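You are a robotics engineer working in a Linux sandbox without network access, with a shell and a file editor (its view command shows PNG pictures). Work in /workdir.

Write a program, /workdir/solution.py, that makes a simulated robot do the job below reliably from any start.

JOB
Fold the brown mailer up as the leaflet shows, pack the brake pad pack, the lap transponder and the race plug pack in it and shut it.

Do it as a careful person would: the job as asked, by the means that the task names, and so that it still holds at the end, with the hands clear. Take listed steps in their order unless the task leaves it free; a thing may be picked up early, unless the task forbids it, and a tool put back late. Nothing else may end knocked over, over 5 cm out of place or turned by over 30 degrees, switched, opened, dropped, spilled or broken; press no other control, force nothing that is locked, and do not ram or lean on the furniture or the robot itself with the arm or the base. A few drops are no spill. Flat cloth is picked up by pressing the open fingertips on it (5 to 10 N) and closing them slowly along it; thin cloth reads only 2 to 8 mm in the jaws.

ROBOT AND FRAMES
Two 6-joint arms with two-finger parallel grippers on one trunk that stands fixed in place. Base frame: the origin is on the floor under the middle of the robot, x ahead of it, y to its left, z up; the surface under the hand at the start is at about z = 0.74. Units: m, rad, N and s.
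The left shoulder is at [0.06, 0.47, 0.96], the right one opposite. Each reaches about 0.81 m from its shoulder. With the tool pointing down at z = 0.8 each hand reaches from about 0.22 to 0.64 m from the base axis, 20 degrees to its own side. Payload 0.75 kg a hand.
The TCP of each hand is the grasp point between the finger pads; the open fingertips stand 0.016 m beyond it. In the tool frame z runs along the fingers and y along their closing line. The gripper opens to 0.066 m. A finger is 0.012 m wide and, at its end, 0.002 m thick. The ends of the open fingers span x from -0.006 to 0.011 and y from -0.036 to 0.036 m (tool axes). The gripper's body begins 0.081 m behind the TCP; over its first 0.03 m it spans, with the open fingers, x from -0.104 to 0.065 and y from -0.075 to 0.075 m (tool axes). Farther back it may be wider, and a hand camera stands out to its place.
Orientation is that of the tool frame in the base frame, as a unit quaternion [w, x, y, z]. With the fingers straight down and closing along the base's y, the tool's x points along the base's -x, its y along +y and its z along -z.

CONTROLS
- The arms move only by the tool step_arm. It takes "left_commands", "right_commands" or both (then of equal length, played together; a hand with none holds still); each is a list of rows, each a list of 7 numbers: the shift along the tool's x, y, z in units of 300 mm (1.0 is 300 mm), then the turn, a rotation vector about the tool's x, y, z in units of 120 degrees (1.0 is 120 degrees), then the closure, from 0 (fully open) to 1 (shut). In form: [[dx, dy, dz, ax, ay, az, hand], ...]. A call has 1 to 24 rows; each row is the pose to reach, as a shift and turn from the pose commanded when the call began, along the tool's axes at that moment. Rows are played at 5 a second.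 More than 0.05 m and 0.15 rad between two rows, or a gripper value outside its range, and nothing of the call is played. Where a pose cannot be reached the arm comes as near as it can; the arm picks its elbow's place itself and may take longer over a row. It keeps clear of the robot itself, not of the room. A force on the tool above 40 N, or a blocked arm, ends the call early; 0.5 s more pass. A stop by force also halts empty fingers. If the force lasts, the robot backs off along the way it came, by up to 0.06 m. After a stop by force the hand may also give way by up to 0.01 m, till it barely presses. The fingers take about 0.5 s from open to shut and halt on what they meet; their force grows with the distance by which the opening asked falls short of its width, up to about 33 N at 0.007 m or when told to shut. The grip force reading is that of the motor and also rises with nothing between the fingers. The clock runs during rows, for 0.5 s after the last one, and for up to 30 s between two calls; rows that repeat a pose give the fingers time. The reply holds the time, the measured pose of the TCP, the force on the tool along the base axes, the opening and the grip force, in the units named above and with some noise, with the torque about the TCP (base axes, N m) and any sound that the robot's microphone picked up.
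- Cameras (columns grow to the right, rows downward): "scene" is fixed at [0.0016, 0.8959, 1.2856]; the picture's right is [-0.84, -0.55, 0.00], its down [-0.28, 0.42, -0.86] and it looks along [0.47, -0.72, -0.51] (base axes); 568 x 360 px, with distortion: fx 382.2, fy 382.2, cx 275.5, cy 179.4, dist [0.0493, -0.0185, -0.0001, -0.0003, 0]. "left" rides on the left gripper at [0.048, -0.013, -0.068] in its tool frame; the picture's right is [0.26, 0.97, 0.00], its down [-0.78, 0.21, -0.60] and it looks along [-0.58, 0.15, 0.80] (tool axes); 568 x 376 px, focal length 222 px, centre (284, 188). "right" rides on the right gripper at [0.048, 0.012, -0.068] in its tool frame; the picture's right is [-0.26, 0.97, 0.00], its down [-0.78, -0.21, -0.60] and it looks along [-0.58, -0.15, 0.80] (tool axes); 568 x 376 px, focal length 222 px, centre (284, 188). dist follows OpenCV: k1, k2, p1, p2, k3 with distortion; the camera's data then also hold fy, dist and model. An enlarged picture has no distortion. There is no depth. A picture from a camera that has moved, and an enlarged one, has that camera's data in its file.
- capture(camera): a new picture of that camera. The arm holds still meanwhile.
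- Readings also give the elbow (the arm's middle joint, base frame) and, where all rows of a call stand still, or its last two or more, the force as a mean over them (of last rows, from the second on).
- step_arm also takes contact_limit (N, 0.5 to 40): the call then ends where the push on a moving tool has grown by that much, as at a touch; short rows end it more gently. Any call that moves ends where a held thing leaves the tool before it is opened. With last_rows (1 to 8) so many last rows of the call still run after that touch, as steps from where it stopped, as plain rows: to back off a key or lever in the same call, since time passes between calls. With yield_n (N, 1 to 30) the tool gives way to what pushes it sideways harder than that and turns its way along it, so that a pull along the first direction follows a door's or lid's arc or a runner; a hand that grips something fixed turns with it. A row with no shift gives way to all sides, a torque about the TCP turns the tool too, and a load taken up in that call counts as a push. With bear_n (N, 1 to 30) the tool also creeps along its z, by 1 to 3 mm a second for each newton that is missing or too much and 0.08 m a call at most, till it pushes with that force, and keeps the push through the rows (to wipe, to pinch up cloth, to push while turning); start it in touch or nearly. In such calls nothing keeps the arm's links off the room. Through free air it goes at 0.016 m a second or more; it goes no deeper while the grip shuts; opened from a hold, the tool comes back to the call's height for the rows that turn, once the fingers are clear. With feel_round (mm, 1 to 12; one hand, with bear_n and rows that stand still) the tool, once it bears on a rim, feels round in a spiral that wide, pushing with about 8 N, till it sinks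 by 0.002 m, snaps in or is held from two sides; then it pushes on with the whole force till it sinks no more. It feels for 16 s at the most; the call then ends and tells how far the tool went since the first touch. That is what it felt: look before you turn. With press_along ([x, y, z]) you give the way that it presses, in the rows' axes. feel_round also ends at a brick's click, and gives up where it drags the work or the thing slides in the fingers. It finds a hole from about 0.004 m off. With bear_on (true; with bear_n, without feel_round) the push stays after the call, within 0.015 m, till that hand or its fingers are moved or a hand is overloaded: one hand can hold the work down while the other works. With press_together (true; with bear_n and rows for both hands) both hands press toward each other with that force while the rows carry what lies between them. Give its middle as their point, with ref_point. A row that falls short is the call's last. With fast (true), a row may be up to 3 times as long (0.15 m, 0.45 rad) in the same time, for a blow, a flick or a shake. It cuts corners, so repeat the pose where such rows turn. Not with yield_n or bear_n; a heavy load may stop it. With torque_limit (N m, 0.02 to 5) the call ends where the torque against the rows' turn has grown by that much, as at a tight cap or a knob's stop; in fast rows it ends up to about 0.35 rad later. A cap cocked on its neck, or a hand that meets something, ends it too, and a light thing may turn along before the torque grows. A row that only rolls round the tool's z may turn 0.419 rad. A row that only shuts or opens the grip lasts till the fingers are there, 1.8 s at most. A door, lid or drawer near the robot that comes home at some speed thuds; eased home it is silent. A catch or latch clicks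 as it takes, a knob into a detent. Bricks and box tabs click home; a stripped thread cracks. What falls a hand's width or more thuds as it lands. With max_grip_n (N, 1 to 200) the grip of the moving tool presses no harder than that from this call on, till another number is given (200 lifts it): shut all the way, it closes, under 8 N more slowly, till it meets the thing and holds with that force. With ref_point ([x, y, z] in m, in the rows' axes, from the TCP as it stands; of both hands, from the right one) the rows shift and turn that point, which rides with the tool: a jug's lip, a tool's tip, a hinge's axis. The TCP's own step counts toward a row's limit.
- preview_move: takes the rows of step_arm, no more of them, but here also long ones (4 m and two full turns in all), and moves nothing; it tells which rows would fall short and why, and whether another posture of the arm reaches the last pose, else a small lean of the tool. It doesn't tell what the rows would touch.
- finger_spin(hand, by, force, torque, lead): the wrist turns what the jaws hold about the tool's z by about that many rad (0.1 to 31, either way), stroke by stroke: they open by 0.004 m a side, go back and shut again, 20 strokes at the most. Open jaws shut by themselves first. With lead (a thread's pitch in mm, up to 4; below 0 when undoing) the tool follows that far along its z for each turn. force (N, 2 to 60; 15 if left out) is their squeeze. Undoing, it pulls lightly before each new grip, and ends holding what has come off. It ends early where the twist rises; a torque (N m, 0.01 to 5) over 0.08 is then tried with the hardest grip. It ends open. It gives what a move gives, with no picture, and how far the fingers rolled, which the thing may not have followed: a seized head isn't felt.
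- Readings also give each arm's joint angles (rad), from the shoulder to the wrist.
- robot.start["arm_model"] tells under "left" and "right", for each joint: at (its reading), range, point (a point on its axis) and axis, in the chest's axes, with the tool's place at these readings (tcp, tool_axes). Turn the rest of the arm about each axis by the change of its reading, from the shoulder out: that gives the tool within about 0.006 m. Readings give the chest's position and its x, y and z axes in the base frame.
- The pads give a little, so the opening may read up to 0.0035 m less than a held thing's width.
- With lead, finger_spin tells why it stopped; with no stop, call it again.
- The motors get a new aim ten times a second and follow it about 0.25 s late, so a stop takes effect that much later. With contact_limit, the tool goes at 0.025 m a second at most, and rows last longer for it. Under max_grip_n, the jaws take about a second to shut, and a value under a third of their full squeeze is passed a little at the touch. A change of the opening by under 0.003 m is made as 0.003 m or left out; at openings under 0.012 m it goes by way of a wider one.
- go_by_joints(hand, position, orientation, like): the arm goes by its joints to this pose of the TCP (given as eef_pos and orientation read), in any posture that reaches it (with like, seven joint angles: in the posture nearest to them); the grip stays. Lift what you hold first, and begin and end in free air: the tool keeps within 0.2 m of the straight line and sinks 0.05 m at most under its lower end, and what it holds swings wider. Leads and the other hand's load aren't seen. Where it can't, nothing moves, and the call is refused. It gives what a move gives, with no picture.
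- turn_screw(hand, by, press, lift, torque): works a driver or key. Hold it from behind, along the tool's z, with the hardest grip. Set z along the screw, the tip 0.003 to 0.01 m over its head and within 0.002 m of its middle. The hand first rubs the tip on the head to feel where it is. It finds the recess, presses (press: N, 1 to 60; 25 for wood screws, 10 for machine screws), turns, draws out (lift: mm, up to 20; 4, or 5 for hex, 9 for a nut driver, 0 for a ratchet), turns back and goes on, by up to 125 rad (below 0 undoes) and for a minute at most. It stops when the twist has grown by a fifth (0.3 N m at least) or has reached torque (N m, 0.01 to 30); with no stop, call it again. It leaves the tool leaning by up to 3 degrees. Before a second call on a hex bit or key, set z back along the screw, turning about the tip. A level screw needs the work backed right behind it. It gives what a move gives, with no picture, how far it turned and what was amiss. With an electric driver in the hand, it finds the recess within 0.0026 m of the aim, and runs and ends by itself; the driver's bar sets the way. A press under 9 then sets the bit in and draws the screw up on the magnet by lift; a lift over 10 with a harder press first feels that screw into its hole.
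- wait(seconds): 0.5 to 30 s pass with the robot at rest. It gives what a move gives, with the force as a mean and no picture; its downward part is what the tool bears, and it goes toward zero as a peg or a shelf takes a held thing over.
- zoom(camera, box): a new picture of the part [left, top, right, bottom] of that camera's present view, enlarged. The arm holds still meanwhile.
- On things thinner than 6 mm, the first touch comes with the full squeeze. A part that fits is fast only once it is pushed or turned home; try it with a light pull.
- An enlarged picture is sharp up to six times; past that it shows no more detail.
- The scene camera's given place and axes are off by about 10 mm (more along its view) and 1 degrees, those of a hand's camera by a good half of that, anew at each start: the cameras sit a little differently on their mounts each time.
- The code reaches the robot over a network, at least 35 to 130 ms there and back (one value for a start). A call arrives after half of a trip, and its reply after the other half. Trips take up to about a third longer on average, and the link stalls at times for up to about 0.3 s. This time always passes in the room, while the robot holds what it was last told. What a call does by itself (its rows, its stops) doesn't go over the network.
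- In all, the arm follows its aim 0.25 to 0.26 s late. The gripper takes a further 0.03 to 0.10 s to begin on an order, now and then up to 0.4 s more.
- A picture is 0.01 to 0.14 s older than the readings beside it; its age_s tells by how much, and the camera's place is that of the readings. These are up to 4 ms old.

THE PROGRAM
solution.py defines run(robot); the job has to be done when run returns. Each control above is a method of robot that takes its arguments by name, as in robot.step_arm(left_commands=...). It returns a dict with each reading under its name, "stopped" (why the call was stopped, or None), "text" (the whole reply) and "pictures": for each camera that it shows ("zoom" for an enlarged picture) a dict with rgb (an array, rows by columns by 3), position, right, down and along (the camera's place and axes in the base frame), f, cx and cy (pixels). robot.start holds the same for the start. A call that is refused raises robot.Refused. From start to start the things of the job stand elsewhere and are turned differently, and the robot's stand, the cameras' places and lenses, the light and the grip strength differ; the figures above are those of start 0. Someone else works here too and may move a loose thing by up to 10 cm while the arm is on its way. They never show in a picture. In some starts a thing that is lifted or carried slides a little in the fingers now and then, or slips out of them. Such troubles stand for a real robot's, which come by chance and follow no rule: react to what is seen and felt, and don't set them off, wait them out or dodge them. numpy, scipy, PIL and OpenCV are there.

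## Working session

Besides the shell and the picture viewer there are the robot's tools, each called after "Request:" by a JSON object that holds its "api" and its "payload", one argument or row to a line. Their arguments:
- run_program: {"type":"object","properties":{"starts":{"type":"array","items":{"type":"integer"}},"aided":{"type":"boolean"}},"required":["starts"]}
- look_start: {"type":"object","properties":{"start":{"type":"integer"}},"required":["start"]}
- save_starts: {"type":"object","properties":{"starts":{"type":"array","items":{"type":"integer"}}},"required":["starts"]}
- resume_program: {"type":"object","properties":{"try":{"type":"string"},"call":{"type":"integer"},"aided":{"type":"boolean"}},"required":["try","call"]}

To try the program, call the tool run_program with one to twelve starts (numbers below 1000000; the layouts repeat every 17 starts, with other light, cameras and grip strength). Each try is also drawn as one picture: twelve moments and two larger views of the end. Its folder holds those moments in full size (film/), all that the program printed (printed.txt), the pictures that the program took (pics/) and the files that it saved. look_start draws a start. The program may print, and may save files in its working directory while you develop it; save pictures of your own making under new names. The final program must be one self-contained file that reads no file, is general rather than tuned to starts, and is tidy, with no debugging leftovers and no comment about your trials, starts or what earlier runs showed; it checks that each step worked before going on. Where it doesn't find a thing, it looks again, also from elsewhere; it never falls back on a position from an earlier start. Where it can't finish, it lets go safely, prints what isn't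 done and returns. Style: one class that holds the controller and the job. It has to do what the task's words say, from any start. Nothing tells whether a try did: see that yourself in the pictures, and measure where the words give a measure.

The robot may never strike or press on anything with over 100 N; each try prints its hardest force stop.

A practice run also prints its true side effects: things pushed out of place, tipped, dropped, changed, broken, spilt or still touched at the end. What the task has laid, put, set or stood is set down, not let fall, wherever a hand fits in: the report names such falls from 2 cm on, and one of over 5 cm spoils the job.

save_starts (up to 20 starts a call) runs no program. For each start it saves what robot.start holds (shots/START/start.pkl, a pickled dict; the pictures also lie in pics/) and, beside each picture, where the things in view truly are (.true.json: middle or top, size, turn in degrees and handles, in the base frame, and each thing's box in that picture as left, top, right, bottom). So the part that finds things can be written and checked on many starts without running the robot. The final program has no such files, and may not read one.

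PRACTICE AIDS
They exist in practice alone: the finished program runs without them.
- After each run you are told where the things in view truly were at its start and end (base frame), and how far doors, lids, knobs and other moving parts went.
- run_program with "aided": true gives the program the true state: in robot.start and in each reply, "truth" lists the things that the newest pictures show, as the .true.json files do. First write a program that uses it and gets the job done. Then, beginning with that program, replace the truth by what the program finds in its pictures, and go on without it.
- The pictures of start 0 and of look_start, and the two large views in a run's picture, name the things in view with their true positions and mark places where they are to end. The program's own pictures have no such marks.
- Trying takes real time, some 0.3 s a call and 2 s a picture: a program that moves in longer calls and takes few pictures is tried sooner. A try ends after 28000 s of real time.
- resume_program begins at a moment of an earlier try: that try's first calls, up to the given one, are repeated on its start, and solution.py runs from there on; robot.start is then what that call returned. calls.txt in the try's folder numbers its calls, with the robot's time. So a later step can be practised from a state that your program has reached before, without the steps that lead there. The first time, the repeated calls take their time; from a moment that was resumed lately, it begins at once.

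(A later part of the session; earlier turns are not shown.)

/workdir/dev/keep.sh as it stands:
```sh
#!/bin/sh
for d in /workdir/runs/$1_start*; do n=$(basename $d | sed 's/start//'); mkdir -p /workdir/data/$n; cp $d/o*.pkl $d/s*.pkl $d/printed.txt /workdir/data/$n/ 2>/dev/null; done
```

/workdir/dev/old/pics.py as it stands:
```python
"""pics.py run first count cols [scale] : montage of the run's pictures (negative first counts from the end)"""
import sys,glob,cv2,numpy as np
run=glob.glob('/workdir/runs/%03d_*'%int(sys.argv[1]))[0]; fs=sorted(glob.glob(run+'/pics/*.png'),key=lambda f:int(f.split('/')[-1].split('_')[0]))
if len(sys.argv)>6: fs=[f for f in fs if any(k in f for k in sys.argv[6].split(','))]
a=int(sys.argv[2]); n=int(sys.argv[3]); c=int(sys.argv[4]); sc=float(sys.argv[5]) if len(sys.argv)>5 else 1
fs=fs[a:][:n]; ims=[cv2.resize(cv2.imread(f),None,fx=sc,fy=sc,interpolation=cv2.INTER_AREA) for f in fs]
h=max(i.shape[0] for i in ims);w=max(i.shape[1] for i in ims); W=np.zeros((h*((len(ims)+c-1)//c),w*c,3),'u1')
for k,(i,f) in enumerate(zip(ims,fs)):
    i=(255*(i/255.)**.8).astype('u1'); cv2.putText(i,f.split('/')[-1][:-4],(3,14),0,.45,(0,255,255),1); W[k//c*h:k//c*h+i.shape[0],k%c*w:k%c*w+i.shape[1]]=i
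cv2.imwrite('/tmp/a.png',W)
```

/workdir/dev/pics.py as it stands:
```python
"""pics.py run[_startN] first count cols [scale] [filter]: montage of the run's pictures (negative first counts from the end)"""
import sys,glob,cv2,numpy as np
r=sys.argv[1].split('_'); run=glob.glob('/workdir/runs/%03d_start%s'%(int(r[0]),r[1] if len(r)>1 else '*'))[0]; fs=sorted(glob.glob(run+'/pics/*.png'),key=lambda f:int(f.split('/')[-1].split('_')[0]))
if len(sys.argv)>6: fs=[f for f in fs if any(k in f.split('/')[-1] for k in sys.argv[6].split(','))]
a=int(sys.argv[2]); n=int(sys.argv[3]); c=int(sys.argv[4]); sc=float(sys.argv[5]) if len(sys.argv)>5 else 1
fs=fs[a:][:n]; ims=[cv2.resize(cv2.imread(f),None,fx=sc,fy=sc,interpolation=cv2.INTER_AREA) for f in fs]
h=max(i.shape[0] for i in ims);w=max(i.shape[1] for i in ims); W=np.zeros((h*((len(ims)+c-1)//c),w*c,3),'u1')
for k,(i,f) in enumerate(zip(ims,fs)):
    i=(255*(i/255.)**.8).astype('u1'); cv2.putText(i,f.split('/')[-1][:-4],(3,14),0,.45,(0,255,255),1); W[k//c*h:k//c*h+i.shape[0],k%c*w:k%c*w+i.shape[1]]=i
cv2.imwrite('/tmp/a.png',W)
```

```bash
cd /workdir && dev/keep.sh 052; head -c 2200 runs/052_start15/printed.txt | cut -c1-170 | grep -v "^\[[u4o][n8v]"; grep -h "62\|bent" runs/046_start5/printed.txt | cut -c1-200; python3 dev/pics.py 52 -10 10 4 .8
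```

```text
   pinch r [85.3 -5.1 27.1]/[-0.2  0.9 -0.9] g8.3 F[-8.  6. -5.]
   rocked r [82.4 -6.4 28.4]/[-3.1 -0.4  0.4] g11.6 F[11. -7.  8.] heard
   sounds 0 ['click', 'click']
[obs:right outer,right inner t=462 #293] RIW=98.7 ROW=89.6 RWT=80.5 | M [-4.  3.  1.] -1.3 t0 | 
[obs: t=469 #298] BW=87.8 | M [-4. -1.  1.] 0.7 t0 | r [32.3 -2.5  3.5]/[ 0.9  0.8 -1.2]
[raised t=488 #307] LIW=19.8 LOW=2.4 LWT=23.6 | M [-3. -0.  1.] 0.7 t0 | l [-160.8  -13.2   47.4]/[ 1.8 -4.  -3. ] r [31.7 -2.2  3.4]/[-1.7  0.9 -1.2]
[obs:left inner t=492 #313] LIW=8.0 LOW=0.8 LWT=10.0 | M [-3. -1.  1.] 0.7 t0 | l [-188.9   -7.7   43.7]/[1.  1.4 1. ] r [31.4 -2.1  3.3]/[-1.9  1.1 -1.3]
[obs:left outer,left inner t=505 #323] LIW=8.1 LOW=20.9 LWT=10.1 | M [-2. -0.  1.] 0.7 t0 | l [-213.    -6.2   43.2]/[-1.4 -0.2 -0.4] r [32.4 -2.   3.3]/[-2.   1.2 -1.3]
[obs: t=524 #333] LIW=18.7 LWT=69.9 | M [-2. -1.  1.] 0.7 t0 | l [-51.   -5.9  68.9]/[-1.1  0.1 -1.4]
[eased t=535 #337] BW=88.6 LBE=91.4 LFE=91.1 LIW=51.0 LOW=89.2 LWT=98.0 | M [-3. -2.  2.] -0.3 t1 | l [-75.3  -7.1  26.6]/[-0.3 -1.1 -1.4]
   pinch l [-83.9  -5.9  30.1]/[1.6 0.1 2.1] g17.2 F[10.  6. -4.]
   freed l [-88.5  -7.1  26.5]/[-3.  -1.1 -1.5] g12.2 F[5. 3. 3.]
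   rocked l [-82.2  -7.6  29.1]/[ 3.3 -1.6  1.1] g10.9 F[-9. -6.  8.] heard
   sounds 0 ['click', 'click']
[obs:left outer,left inner t=548 #346] LBE=89.5 LFE=89.5 LIW=98.5 LWT=80.7 | M [1. 0. 1.] 1.7 t0 | 
pick brake pad pack left 0.91 [-0.002  0.     0.012]
   lifted l [-347.7   65.4   41.5]/[-0.1 -0.8 -1. ] g49.5 F[ 1.  0. -7.]
   down l [-36.3   2.8  15.6]/[ 2.1 -0.2  0. ] g49.5 F[-1. -1.  1.]
[packed brake pad pack t=574 #365]  | M [-2. -1.  1.] 0.7 t0 | l [-0.3 -0.2 68.7]/[-0.
[62 t=642 #410] lid=63.2 RLW=88.3 TF=105.9 | l [-87.9 -21.9  61.4]/[-1.9 -0.3 -2.7] r [  4.1 -30.2  83.8]/[ 0.7  0.3 -1.6]
```

View /tmp/a.png

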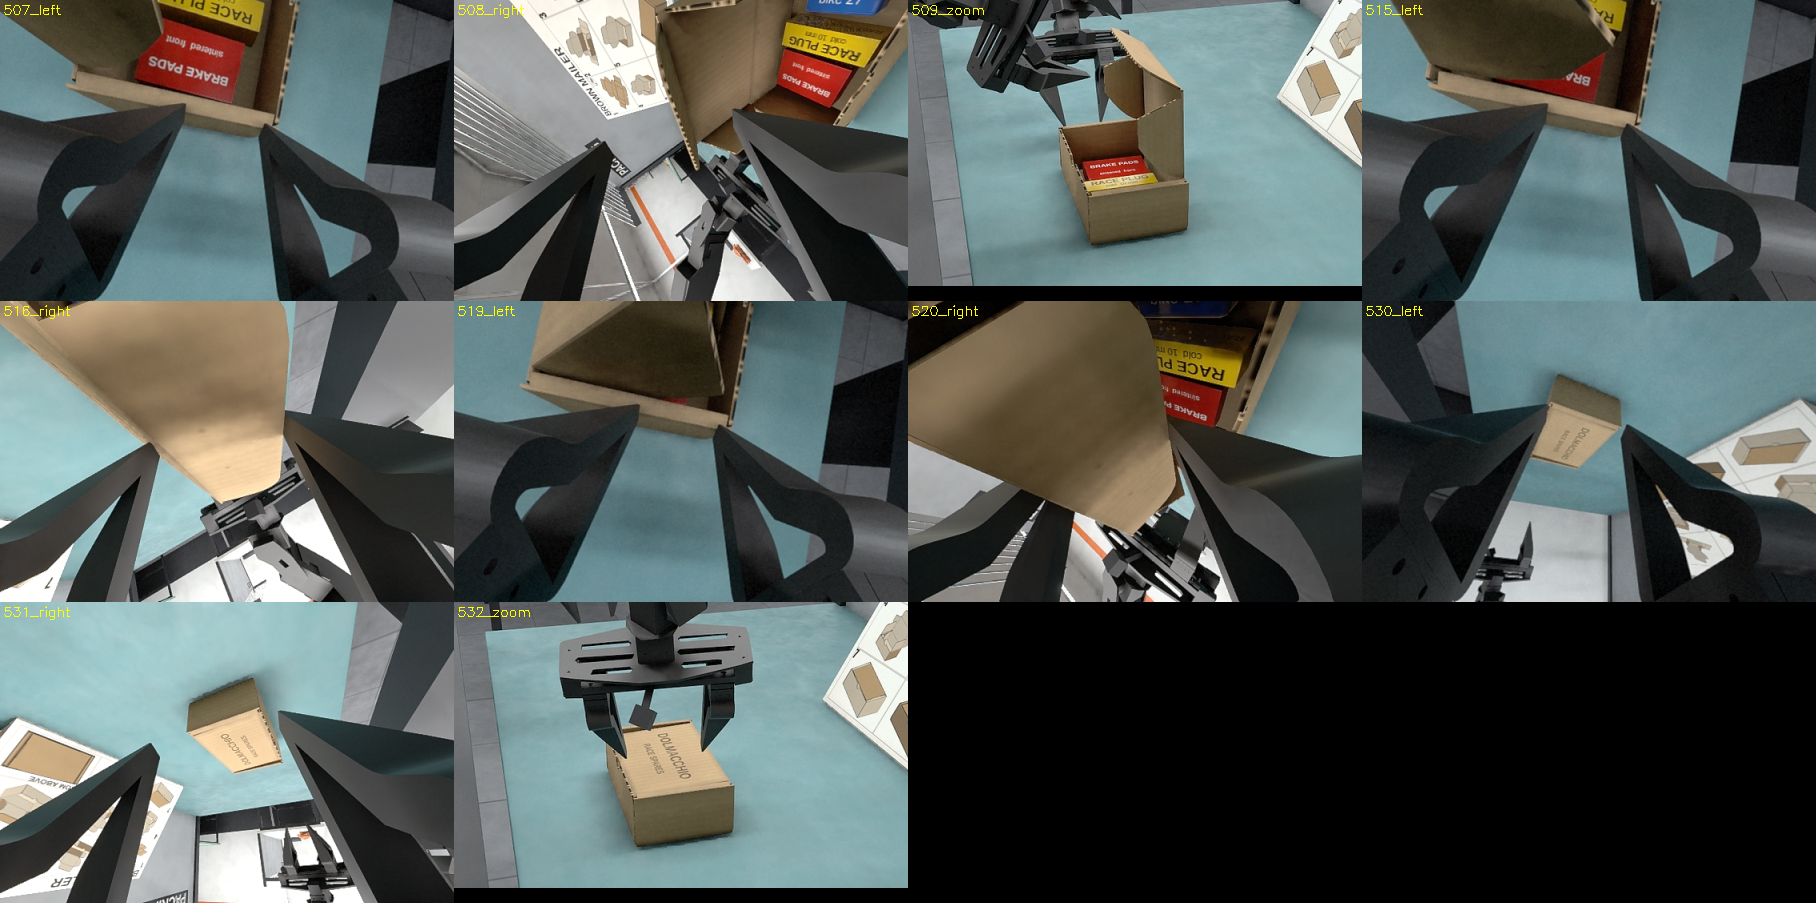

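```bash
cd /workdir; wc -l dev/*.py; cat dev/p0_head.py dev/p1_arm.py
```

```text
    80 dev/ba0.py
    27 dev/base0.py
    23 dev/base1.py
    19 dev/build.py
    29 dev/cal0.py
    21 dev/col0.py
    11 dev/dry.py
    21 dev/e1.py
    18 dev/e10.py
    57 dev/e11.py
    18 dev/e12.py
    44 dev/e13.py
    31 dev/e14.py
    60 dev/e15.py
    19 dev/e16.py
    16 dev/e2.py
    23 dev/e3.py
    27 dev/e4.py
    14 dev/e5.py
    55 dev/e6.py
    14 dev/e7.py
    14 dev/e8.py
    20 dev/e9.py
     7 dev/ed.py
     9 dev/f1.py
    13 dev/f2.py
    41 dev/fing0.py
    28 dev/g1.py
    13 dev/g2.py
     9 dev/g3.py
     5 dev/g4.py
   138 dev/geo.py
    16 dev/id0.py
    24 dev/id1.py
    32 dev/kin.py
    25 dev/leaf0.py
    19 dev/lib.py
    70 dev/opt.py
   280 dev/p0_head.py
   206 dev/p1_arm.py
   246 dev/p2_see.py
   143 dev/p3_start.py
   158 dev/p4_moves.py
   174 dev/p5_things.py
   338 dev/p6_fold.py
    60 dev/p9_dev.py
    10 dev/pics.py
    15 dev/t_items.py
    15 dev/vis0.py
  2755 total
"""Folds a roll-end mailer from its flat blank, packs three things in it and shuts it.

Lengths are in metres and angles in degrees unless a name says otherwise. Places on the mailer are
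given in millimetres in its own frame: u along the floor panel to the right, v towards the lid and
w up from the table.
"""
import re

import cv2
import numpy as np
from scipy.ndimage import map_coordinates
from scipy.optimize import minimize
from scipy.spatial.transform import Rotation

HANDS = ("left", "right")
SIDE = {"left": -1, "right": 1}
OTHER = {"left": "right", "right": "left"}
TABLE = 0.74
UP = np.array([0.0, 0, 1])
HOLD = 25.0
PARK = (195, -45, 170), (22, 8, 12)
ASIDE = (235, -10, 130)
BENCH = np.array([0.375, 0.0, -np.pi / 2])
PLATFORM = 0.185, 0.845
CELL = 0.004
GRID = np.stack(np.meshgrid(np.arange(0.1, 0.96, CELL), np.arange(-0.72, 0.72, CELL), [TABLE], indexing="ij"), -1)[:, :, 0]
TABLE_TINT = np.array([0.755, 1, 1.02])

# The part of the table that the blank and the hands sweep while folding, and where the blank can be pressed to slide it.
WORK_AREA = np.array([(a * u, v) for a in (-1, 1) for u, v in ((140, -125), (235, -100), (262, -35), (262, 35), (195, 200), (75, 275))]) / 1000
PRESS_POINTS = np.array([(a * u, v) for a in (-1, 1) for u, v in ((185, 0), (185, -28), (185, 28), (118, 0), (110, -80), (50, -88),
                                                                  (110, 80), (104, 175), (45, 245), (40, 0))]) / 1000

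# Poses to look from, for the left hand: place, azimuth, tilt and roll.
WIDE_LOOKS = ((0.31, 0.36, 0.96, 0, 0, 0), (0.41, 0.35, 0.95, 5, 24, 0), (0.45, 0.14, 0.93, 25, 25, 0),
              (0.37, 0.17, 0.85, 90, 30, 0), (0.3, 0.12, 0.92, 50, 5, 0))
CLOSE_LOOKS = ((0.3, 0.12, 0.92, 50, 5, 0), (0.29, 0.12, 0.84, 20, 20, 0), (0.37, 0.12, 0.85, 90, 35, 90),
               (0.37, 0.17, 0.83, 90, 30, 0), (0.47, 0.15, 0.86, 100, 20, 0), (0.37, 0.15, 0.88, 60, 10, 70))

# How the ears are pushed: their side of the floor, the fingertip's heights and the tool's slants along the way.
EAR_PUSH = {"front": (-1, (16, 14, 12), ((48, -10, -22), (32, 4, -53), (28, -13, -78))),
            "back": (1, (23, 15, 12), ((52, -14, 235), (45, 1, 265), (44, 20, 288)))}

# The things to pack: length, width and height.
BRAKE, TRANSPONDER, PLUG = "brake pad pack", "lap transponder", "race plug pack"
THINGS = {BRAKE: (0.075, 0.05, 0.017), TRANSPONDER: (0.058, 0.042, 0.018), PLUG: (0.085, 0.024, 0.022)}
# Where along the floor each thing goes, and how far the fingers slant towards the side wall to get it there.
LAYOUT = {BRAKE: (-41, -15), TRANSPONDER: (45, 15), PLUG: (4, 0)}

# The arm: shoulder places, links, joint ranges and how the soft joints behave.
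SHOULDER = {"left": np.array([0.06, 0.47, 0.9599]), "right": np.array([0.06, -0.47, 0.9599])}
JOINT_SIGN = {"left": np.array([-1.0, 1, 1, -1, 1, -1]), "right": np.ones(6)}
UPPER_ARM, FOREARM, HAND = np.array([0.0595, 0, 0.3]), 0.3, 0.1997
JOINT_LOW = np.array([-3.02, -1.78, 0.1, -3.0, -1.78, -3.3])
JOINT_HIGH = np.array([3.02, 1.19, 3.07, 3.0, 2.16, 3.3])
ROLL_STOP = 3.02
STIFFNESS = np.array([77.0, 300, 340, 65, 150, 20])
DEAD_BAND = np.array([0.0022, 0.0117, 0.0068, 0.0015, 0.004, 0.0015])
SAG = np.array([0, 0.0026, 0.0026, 0.01, 0.008, 0])
TIP = np.array([0.003, 0, 0.016])
FULL_OPEN = 0.066
BODY = np.array([(x, y, z) for xs, half, zs in (((-24, 26), 75, (-81, -108)), ((-104,), 23, (-81, -125)),
                                                ((65,), 26, (-65, -90)), ((-20, 22), 65, (-60,)))
                 for x in xs for y in (-half, half) for z in zs]) / 1000 - TIP

# The hand cameras on their mounts, in the tool frame.
MOUNT = {
    "left": (np.array([0.04717, -0.01239, -0.06812]),
             np.array([[0.2564, -0.7755, -0.577], [0.9666, 0.2055, 0.1532], [0, -0.597, 0.8022]])),
    "right": (np.array([0.04877, 0.01252, -0.06889]),
              np.array([[-0.2564, -0.7755, -0.577], [0.9666, -0.2055, -0.1532], [0, -0.597, 0.8022]])),
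}

# The right half of the blank: for each panel its parent, hinge point, hinge axis and outline.
CARD = 2.8
PANELS = {
    "floor": (None, (0, 0), (1, 0), [(-88.3, -54.1), (88.3, -54.1), (88.3, 54.1), (-88.3, 54.1)]),
    "front": ("floor", (0, -54.1), (-1, 0),
              [(-85, -112.8), (-10.6, -112.8), (-9.2, -107.4), (-5.3, -103.5), (0, -102.1), (5.3, -103.5),
               (9.2, -107.4), (10.6, -112.8), (85, -112.8), (85, -54.1), (-85, -54.1)]),
    "back": ("floor", (0, 54.1), (1, 0), [(-85, 54.1), (85, 54.1), (85, 113), (-85, 113)]),
    "lid": ("back", (0, 113), (1, 0), [(-77.3, 113), (77.3, 113), (77.3, 217.3), (-77.3, 217.3)]),
    "tuck": ("lid", (0, 217.3), (1, 0),
             [(72.4, 217.3), (72.4, 250.5), (70.9, 258.2), (66.5, 264.7), (60, 269.1), (52.4, 270.6), (-52.4, 270.6),
              (-60, 269.1), (-66.5, 264.7), (-70.9, 258.2), (-72.4, 250.5), (-72.4, 217.3)]),
}
SIDE_PANELS = {
    "front ear": ("front", 85, [(85, -110.8), (109.5, -109.2), (134.5, -95), (134.5, -60.4), (131.4, -57.2), (85, -57.2)]),
    "back ear": ("back", 85, [(85, 57.2), (131.4, 57.2), (134.5, 60.4), (134.5, 95), (109.5, 109.2), (85, 110.8)]),
    "outer": ("floor", 88.3, [(88.3, -55.4), (147.4, -55.4), (147.4, 55.4), (88.3, 55.4)]),
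    "top": ("outer", 147.4, [(147.4, -51.1), (154, -51.1), (154, 51.1), (147.4, 51.1)]),
    "inner": ("top", 154, [(154, -51.1), (210.5, -48.3), (210.5, 48.3), (154, 51.1)]),
    "wing": ("lid", 77.3, [(77.3, 115), (82, 115.7), (92.9, 120.1), (103, 127.6), (115.2, 141.3), (126.9, 159.6),
                           (126.9, 193.6), (77.3, 211)]),
}
for _side, _word in ((-1, "left "), (1, "right ")):
    for _name, (_parent, _u, _outline) in SIDE_PANELS.items():
        PANELS[_word + _name] = (_word + _parent if _parent in SIDE_PANELS else _parent, (_side * _u, 0), (0, -_side),
                                 [(_side * u, v) for u, v in _outline][::_side])
SLOTS = [[(a * u, b * v) for u, v in ((79.2, 17), (79.2, 39.5), (83.8, 39.5), (83.8, 17))][::a * b]
         for a in (-1, 1) for b in (-1, 1)]


def rx(a):
    c, s = np.cos(a), np.sin(a)
    return np.array([[1.0, 0, 0], [0, c, -s], [0, s, c]])


def ry(a):
    c, s = np.cos(a), np.sin(a)
    return np.array([[c, 0, s], [0, 1.0, 0], [-s, 0, c]])


def rz(a):
    c, s = np.cos(a), np.sin(a)
    return np.array([[c, -s, 0], [s, c, 0], [0, 0, 1.0]])


def turn(vector):
    return cv2.Rodrigues(np.array(vector, float))[0]


def turn_vector(matrix):
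    return Rotation.from_matrix(matrix).as_rotvec()


def unit(vector):
    vector = np.asarray(vector, float)
    return vector / np.linalg.norm(vector, axis=-1, keepdims=True)


def wrap(angle):
    return (angle + np.pi) % (2 * np.pi) - np.pi


def lean(towards, tilt, roll=0.0):
    """Tool axes with the fingers tilted from straight down towards an azimuth, then rolled."""
    return rz(np.radians(towards)) @ ry(np.radians(180 - tilt)) @ rz(np.radians(roll))


def chain(hand, q):
    """The TCP, the tool axes and each joint's point and axis at these joint angles."""
    r0 = rz(q[0])
    r1 = r0 @ ry(q[1])
    r2 = r1 @ ry(q[2])
    r3 = r2 @ rz(q[3])
    r4 = r3 @ ry(q[4])
    axes = r4 @ rz(q[5])
    elbow = SHOULDER[hand] + r1 @ UPPER_ARM
    wrist = elbow + r2[:, 2] * FOREARM
    points = np.array([SHOULDER[hand], SHOULDER[hand], elbow, wrist, wrist, wrist])
    hinges = np.array([r0[:, 2], r0[:, 1], r0[:, 1], r2[:, 2], r3[:, 1], r4[:, 2]])
    return wrist + axes[:, 2] * HAND, axes, points, hinges


def weight_torque(hand, q):
    """The torque of the arm's own weight on each joint."""
    tcp, _, points, hinges = chain(hand, q)
    middles = [(points[1] + points[2]) / 2, (points[2] + points[3]) / 2, 0.55 * points[3] + 0.45 * tcp]
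    torque = np.zeros(6)
    for middle, weight, joints in zip(middles, (7.8, 5.9, 7.8), (2, 3, 6)):
        arm = middle - points[:joints]
        torque[:joints] += weight * (arm[:, 0] * hinges[:joints, 1] - arm[:, 1] * hinges[:joints, 0])
    return torque


def solve_joints(hand, tcp, axes, near):
    """The joint angles nearest to `near` that reach this pose, or None."""
    w = tcp - axes[:, 2] * HAND - SHOULDER[hand]
    reach, upper = np.hypot(w[0], w[1]), np.linalg.norm(UPPER_ARM)
    crank = np.arctan2(UPPER_ARM[0], UPPER_ARM[2])
    cosine = (reach ** 2 + w[2] ** 2 - upper ** 2 - FOREARM ** 2) / (2 * upper * FOREARM)
    if abs(cosine) > 0.995:
        return None
    bend = np.arccos(cosine)
    q0, q2 = np.arctan2(w[1], w[0]), bend + crank
    q1 = np.arctan2(reach, w[2]) - np.arctan2(FOREARM * np.sin(bend), upper + FOREARM * np.cos(bend)) - crank
    m = (rz(q0) @ ry(q1 + q2)).T @ axes
    q3, q4, q5 = np.arctan2(m[1, 2], m[0, 2]), np.arccos(np.clip(m[2, 2], -1, 1)), np.arctan2(m[2, 1], -m[2, 0])
    both = [near + wrap(np.array(q) - near) for q in ((q0, q1, q2, q3, q4, q5), (q0, q1, q2, q3 + np.pi, -q4, q5 + np.pi))]
    return min(both, key=lambda q: np.abs(q - near).sum())


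def panel_frames(angles, base="floor"):
    """For each panel the shift and turn from its place on the flat blank to its folded place, with `base` lying flat."""
    frames = {"floor": (np.zeros(3), np.eye(3))}
    for name, (parent, point, axis, _) in PANELS.items():
        if parent:
            shift, axes = frames[parent]
            hinge, fold = np.array([*point, CARD / 2]), turn(np.array([*axis, 0]) * np.radians(angles[name]))
            frames[name] = (shift + axes @ (hinge - fold @ hinge), axes @ fold)
    origin, back = frames[base]
    return {name: ((shift - origin) @ back, back.T @ axes) for name, (shift, axes) in frames.items()}


def project(view, points):
    """Pixel places and depths of points in a picture."""
    d = (points - view["at"]) @ view["axes"]
    depth = d[..., 2]
    x, y = d[..., 0] / np.maximum(depth, 1e-3), d[..., 1] / np.maximum(depth, 1e-3)
    if "dist" in view:
        k1, k2, p1, p2, k3 = view["dist"][:5]
        r2 = np.minimum(x * x + y * y, 1.5)
        gain = 1 + r2 * (k1 + r2 * (k2 + r2 * k3))
        x, y = x * gain + 2 * p1 * x * y + p2 * (r2 + 2 * x * x), y * gain + p1 * (r2 + 2 * y * y) + 2 * p2 * x * y
    return np.stack([view["cx"] + view["f"] * x, view["cy"] + view.get("fy", view["f"]) * y], -1), depth


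def sample(image, pixels):
    """Interpolated values of an image; NaN outside it."""
    where = [pixels[..., 1] - 0.5, pixels[..., 0] - 0.5]
    if image.ndim == 2:
        return map_coordinates(image, where, order=1, cval=np.nan)
    return np.stack([map_coordinates(image[..., k], where, order=1, cval=np.nan) for k in range(image.shape[2])], -1)


def unproject(view, pixel, height):
    """The point at this height that a pixel shows, without regard to distortion."""
    ray = view["axes"] @ [(pixel[0] - view["cx"]) / view["f"], (pixel[1] - view["cy"]) / view["f"], 1]
    return view["at"] + ray * (height - view["at"][2]) / min(ray[2], -1e-3)


def covered(row_sums, pixels):
    """The sum of an image within the hull of some pixels, from its running row sums, and that hull's area."""
    hull = cv2.convexHull(pixels.astype(np.float32))[:, 0].astype(float)
    sides = np.roll(hull, -1, 0) - hull
    rim = hull[:, None] + sides[:, None] * (np.arange(30)[:, None] + 0.5) / 30
    sums = map_coordinates(row_sums, [rim[..., 1] + 0.5, rim[..., 0]], order=1, mode="nearest")
    return sums.mean(1) @ sides[:, 1], rim[..., 0].mean(1) @ sides[:, 1]


def placed(place, points):
    """Points given in a frame that lies at (x, y, yaw) on the table, as x and y of the base frame."""
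    return place[:2] + np.asarray(points)[..., :2] @ rz(place[2])[:2, :2].T


def room(distances, points):
    """A distance map's values at points of the table."""
    return map_coordinates(distances, ((np.reshape(points, (-1, 2)) - GRID[0, 0, :2]) / CELL).T, order=1)


def corners(name, place):
    """The eight corners of a thing that lies at (x, y, yaw) on the table."""
    box = np.array([(a, b, c) for a in (-0.5, 0.5) for b in (-0.5, 0.5) for c in (0, 1)]) * THINGS[name]
    return np.c_[placed(place, box), TABLE + box[:, 2]]


class Stuck(Exception):
    """A step did not work and cannot be made good."""


class Slipped(Exception):
    """A carried thing has left the fingers."""


class Packer:
    def __init__(self, robot):
        self.robot = robot
        self.reading = robot.start
        self.closure = {h: 0.0 for h in HANDS}
        self.error = {h: np.zeros(18) for h in HANDS}
        self.scene_error = np.zeros(6)
        arm = np.r_[0.006, 0.008, 0.008, 0.02, 0.035, 0.035, [0.004] * 3, [0.006] * 3, [0.008] * 3, 0.001, 0.001, 0.003]
        self.belief = np.zeros(45), np.diag(np.r_[1, 1, 1, arm, arm, [0.012] * 3, [0.015] * 3] ** -2.0)
        self.servo = {h: np.r_[DEAD_BAND, SAG] for h in HANDS}
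        self.bearing = {h: None for h in HANDS}
        self.servo_log = {h: [] for h in HANDS}
        self.aim = {h: chain(h, self.joints(h) - SAG * weight_torque(h, self.joints(h)))[:2] for h in HANDS}
        self.goal = {h: self.tip(h) for h in HANDS}
        self.push = {h: None for h in HANDS}
        self.adrift = set()
        self.carried = None
        self.place = np.zeros(3)
        self.angles = {name: 0.0 for name in PANELS}
        self.base = "floor"
        self.things = {}
        self.balance = {}
        self.sounds = []
        self.table_room = self.leaflet_room = None

    # ---------------------------------------------------------------- the arms

    def joints(self, hand):
        """The joint angles as read, sharpened with the finer reading of the TCP."""
        q = np.array(self.reading[hand + "_joint angles"])[[0, 1, 3, 4, 5, 6]] * JOINT_SIGN[hand]
        tcp, _, points, hinges = chain(hand, q)
        jacobian = np.cross(hinges, tcp - points).T
        miss = np.array(self.reading[hand + "_eef_pos"]) - tcp
        return q + jacobian.T @ np.linalg.solve(jacobian @ jacobian.T + 0.02 * np.eye(3), miss)

    def true_tool(self, hand, q, error=None, torque=None):
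        """Where the TCP and the tool axes really are when the joints read q."""
        e = self.error[hand] if error is None else error
        bent = q + e[:6]
        bent[[1, 2, 4]] += e[15:18] * (weight_torque(hand, q) if torque is None else torque)[[1, 2, 4]]
        tcp, axes = chain(hand, bent)[:2]
        return tcp + e[6:9], axes

    def tip(self, hand):
        """The place between the fingertips and the tool axes, as they really are."""
        tcp, axes = self.true_tool(hand, self.joints(hand))
        return tcp + axes @ TIP, axes

    def joints_for(self, hand, tip, axes, near):
        """The joint readings that put the fingertips at this pose, or None where they cannot."""
        e = self.error[hand]
        q = solve_joints(hand, tip - axes @ TIP - e[6:9], axes, near + e[:6])
        if q is None:
            return None
        q = q - e[:6]
        q[[1, 2, 4]] -= e[15:18] * weight_torque(hand, q)[[1, 2, 4]]
        if np.any((q < JOINT_LOW) | (q > JOINT_HIGH)):
            return None
        return np.r_[q[:5], np.clip(q[5], -ROLL_STOP, ROLL_STOP)]

    def line(self, hand, tip=None, axes=None, gap=None, speed=0.14, push=None, start=None):
        """Rows (tip, axes, closure, push) along a straight line from the last goal or from `start`."""
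        p0, r0, c0 = start[:3] if start else (*self.goal[hand], self.closure[hand])
        tip, axes = p0 if tip is None else np.asarray(tip, float), r0 if axes is None else axes
        closure = c0 if gap is None else float(np.clip(1 - gap / FULL_OPEN, 0, 1))
        swing = turn_vector(r0.T @ axes)
        count = int(np.ceil(max(np.linalg.norm(tip - p0) / (speed * 0.2), np.linalg.norm(swing) / 0.11, 1)))
        return [(p0 + (tip - p0) * s, r0 @ turn(swing * s), closure, push) for s in np.arange(1, count + 1) / count]

    def route(self, hand, stops):
        """Rows through several stops, each a dict of the arguments of `line`."""
        rows = []
        for stop in stops:
            rows += self.line(hand, start=rows[-1] if rows else None, **stop)
        return rows

    def commands(self, hand, rows):
        """The poses to command so that the soft joints follow these rows in spite of friction and sag."""
        band, sag = self.servo[hand][:6], self.servo[hand][6:]
        q, out = self.joints(hand), []
        rest, lead = self.bearing[hand] or (q, np.zeros(6))
        for tip, axes, closure, push in rows:
            q = self.joints_for(hand, tip, axes, q)
            if q is None:
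                raise Stuck("the %s arm cannot reach %s" % (hand, np.round(tip, 3)))
            moving = np.abs(q - rest) > 0.0006
            lead = np.where(moving, np.sign(q - rest), lead)
            rest = np.where(moving, q, rest)
            torque = weight_torque(hand, q)
            aim = q + lead * band - sag * torque
            if push is not None:
                tcp, _, points, hinges = chain(hand, q)
                aim += np.cross(hinges, tcp + axes @ TIP - points) @ push / STIFFNESS
            out.append((*chain(hand, aim)[:2], closure, q, lead, torque))
        self.bearing[hand] = None if rows[-1][3] is None else (rest, lead)
        return out

    def play(self, free=False, squeeze=None, **paths):
        """Runs the rows of one hand or both. With `free` nothing is touched, and the servo model learns."""
        count = max(len(rows) for rows in paths.values())
        paths = {h: rows + rows[-1:] * (count - len(rows)) for h, rows in paths.items()}
        for _ in range(4):
            plans = {h: self.commands(h, rows) for h, rows in paths.items()}
            steps, origins = self.steps(plans)
            for h, rows in paths.items():
                self.goal[h], self.closure[h], self.push[h] = rows[-1][:2], *rows[-1][2:]
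            size = int(np.ceil(len(steps) / np.ceil(len(steps) / 24)))
            for first in range(0, len(steps), size):
                halt = self.send(steps[first:first + size], squeeze)
                if halt:
                    break
            else:
                for h in plans:
                    if free and h not in self.adrift:
                        self.learn_servo(h, plans[h])
                return
            paths = self.after_halt({h: rows[origins[max(first + halt - 3, 0)]:] for h, rows in paths.items()})
        raise Stuck("a move was stopped again and again")

    def steps(self, plans):
        """Planned poses cut into steps that are short enough for the robot, and the row that each step belongs to."""
        steps, origins, before = [], [], {h: self.aim[h] for h in plans}
        for k, poses in enumerate(zip(*plans.values())):
            now = dict(zip(plans, poses))
            swings = {h: turn_vector(before[h][1].T @ now[h][1]) for h in plans}
            parts = int(np.ceil(max(max(np.linalg.norm(now[h][0] - before[h][0]) / 0.046,
                                        np.linalg.norm(swings[h]) / 0.14, 1) for h in plans)))
            steps += [{h: (before[h][0] + (now[h][0] - before[h][0]) * s, before[h][1] @ turn(swings[h] * s), now[h][2])
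                       for h in plans} for s in np.arange(1, parts + 1) / parts]
            origins += [k] * parts
            before = now
        return steps, origins

    def send(self, steps, squeeze=None):
        """Plays steps in one call; returns the number of the step at which it was stopped, or 0."""
        calls = {} if squeeze is None else {"max_grip_n": float(squeeze)}
        for h in steps[0]:
            tcp, axes = self.aim[h]
            calls[h + "_commands"] = [
                [*map(float, axes.T @ (s[h][0] - tcp) / 0.3), *map(float, turn_vector(axes.T @ s[h][1]) / np.radians(120)),
                 float(s[h][2])] for s in steps]
            self.aim[h] = steps[-1][h][:2]
        self.note(self.robot.step_arm(**calls))
        stopped, short = self.reading["stopped"], "out of reach" in self.reading["text"]
        if not (stopped or short):
            return 0
        self.trouble(self.reading["text"])
        for h in HANDS:
            if h in steps[0] or h + " hand" in (stopped or ""):
                self.aim[h] = chain(h, self.joints(h))[:2]
                self.adrift.add(h)
        if short:
            raise Stuck("an arm fell short of its pose")
        row = re.search(r"row (\d+)", stopped + self.reading["text"])
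        return min(int(row[1]), len(steps)) if row else len(steps)

    def after_halt(self, paths):
        """The rows with which to go on after a stop. A hand that pressed too hard starts again with less force."""
        stopped = self.reading["stopped"] + self.reading["text"]
        if "left the tool" in stopped:
            if self.carried:
                raise Slipped()
            return paths
        count = len(next(iter(paths.values())))
        paths = {h: paths.get(h) or [(*self.goal[h], self.closure[h], self.push[h])] * count for h in HANDS}
        for h in HANDS:
            tip, axes, closure, push = paths[h][0]
            if "(%s hand)" % h in stopped:
                if push is None or np.linalg.norm(push) < 10:
                    raise Stuck("the %s hand ran into something" % h)
                self.jump(h, self.tip(h)[0] + 0.002 * UP, axes)
                paths[h] = [(*row[:3], None if row[3] is None else 0.85 * row[3]) for row in paths[h]]
            paths[h] = [(tip, axes, closure, None if push is None else s * push) for s in (0, 0.25, 0.5, 0.75)] + paths[h]
        return paths

    def note(self, reply):
        self.reading = reply
        self.sounds += str(reply.get("heard", "")).replace(",", " ").split()

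    def wait(self, seconds):
        self.note(self.robot.wait(seconds=seconds))

    def learn_servo(self, hand, plan):
        """Fits each joint's dead band and sag to where free moves have come to rest."""
        q, lead, torque = plan[-1][3:]
        aim = solve_joints(hand, *self.aim[hand], q)
        if aim is None or len(plan) < 3:
            return
        steady = (lead * (q - plan[max(len(plan) - 5, 0)][3]) > 0.012) & (abs(q[4]) > 0.25)
        self.servo_log[hand].append((self.joints(hand) - aim, lead, torque, steady))
        miss, lead, torque, steady = (np.array(column) for column in zip(*self.servo_log[hand]))
        for j, noise in ((0, 0.002), (1, 0.0015), (2, 0.002), (4, 0.0035)):
            rows = np.c_[-lead[:, j], torque[:, j]][steady[:, j]] / noise
            prior = np.diag([1 / (0.25 * DEAD_BAND[j]), 1 / (0.3 * SAG[j] + 1e-9)])
            wanted = np.r_[miss[steady[:, j], j] / noise, prior @ [DEAD_BAND[j], SAG[j]]]
            self.servo[hand][[j, 6 + j]] = np.linalg.lstsq(np.vstack([rows, prior]), wanted, rcond=None)[0]

    def move(self, hand, tip=None, axes=None, gap=None, speed=0.14, push=None, free=False):
        self.play(free=free, **{hand: self.line(hand, tip, axes, gap, speed, push)})

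    def settle(self, hand, within=0.0008, tries=3):
        """Works the fingertips onto their goal in free air."""
        tip, axes = self.goal[hand]
        for _ in range(tries):
            if np.linalg.norm(self.tip(hand)[0] - tip) < within:
                break
            self.play(**{hand: [(tip, axes, self.closure[hand], None)] * 2})

    def grip(self, hand, gap, squeeze=None, rows=3):
        closure = float(np.clip(1 - gap / FULL_OPEN, 0, 1))
        self.closure[hand] = closure
        self.send([{hand: (*self.aim[hand], closure)}] * rows, squeeze)

    def jump(self, hand, tip, axes, near=None):
        """Goes to a pose by the joints, after which the commanded pose is known exactly."""
        q = self.joints_for(hand, np.asarray(tip, float), axes, self.joints(hand) if near is None else near)
        if q is None:
            raise Stuck("the %s arm cannot reach %s" % (hand, np.round(tip, 3)))
        tcp, aimed = chain(hand, q - self.servo[hand][6:] * weight_torque(hand, q))[:2]
        x, y, z, w = map(float, Rotation.from_matrix(aimed).as_quat())
        self.note(self.robot.go_by_joints(hand=hand, position=list(map(float, tcp)), orientation=[w, x, y, z],
                                          like=list(map(float, np.insert(q * JOINT_SIGN[hand], 2, 0)))))
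        self.aim[hand], self.goal[hand], self.bearing[hand] = (tcp, aimed), (np.asarray(tip, float), axes), None
        self.push[hand] = None
        self.adrift.discard(hand)
        if self.reading["stopped"]:
            self.trouble(self.reading["text"])
            self.aim[hand], self.goal[hand] = chain(hand, self.joints(hand))[:2], self.tip(hand)
            self.adrift.add(hand)
            raise Slipped() if self.carried and "left the tool" in self.reading["text"] else Stuck("the %s hand ran into something" % hand)
```

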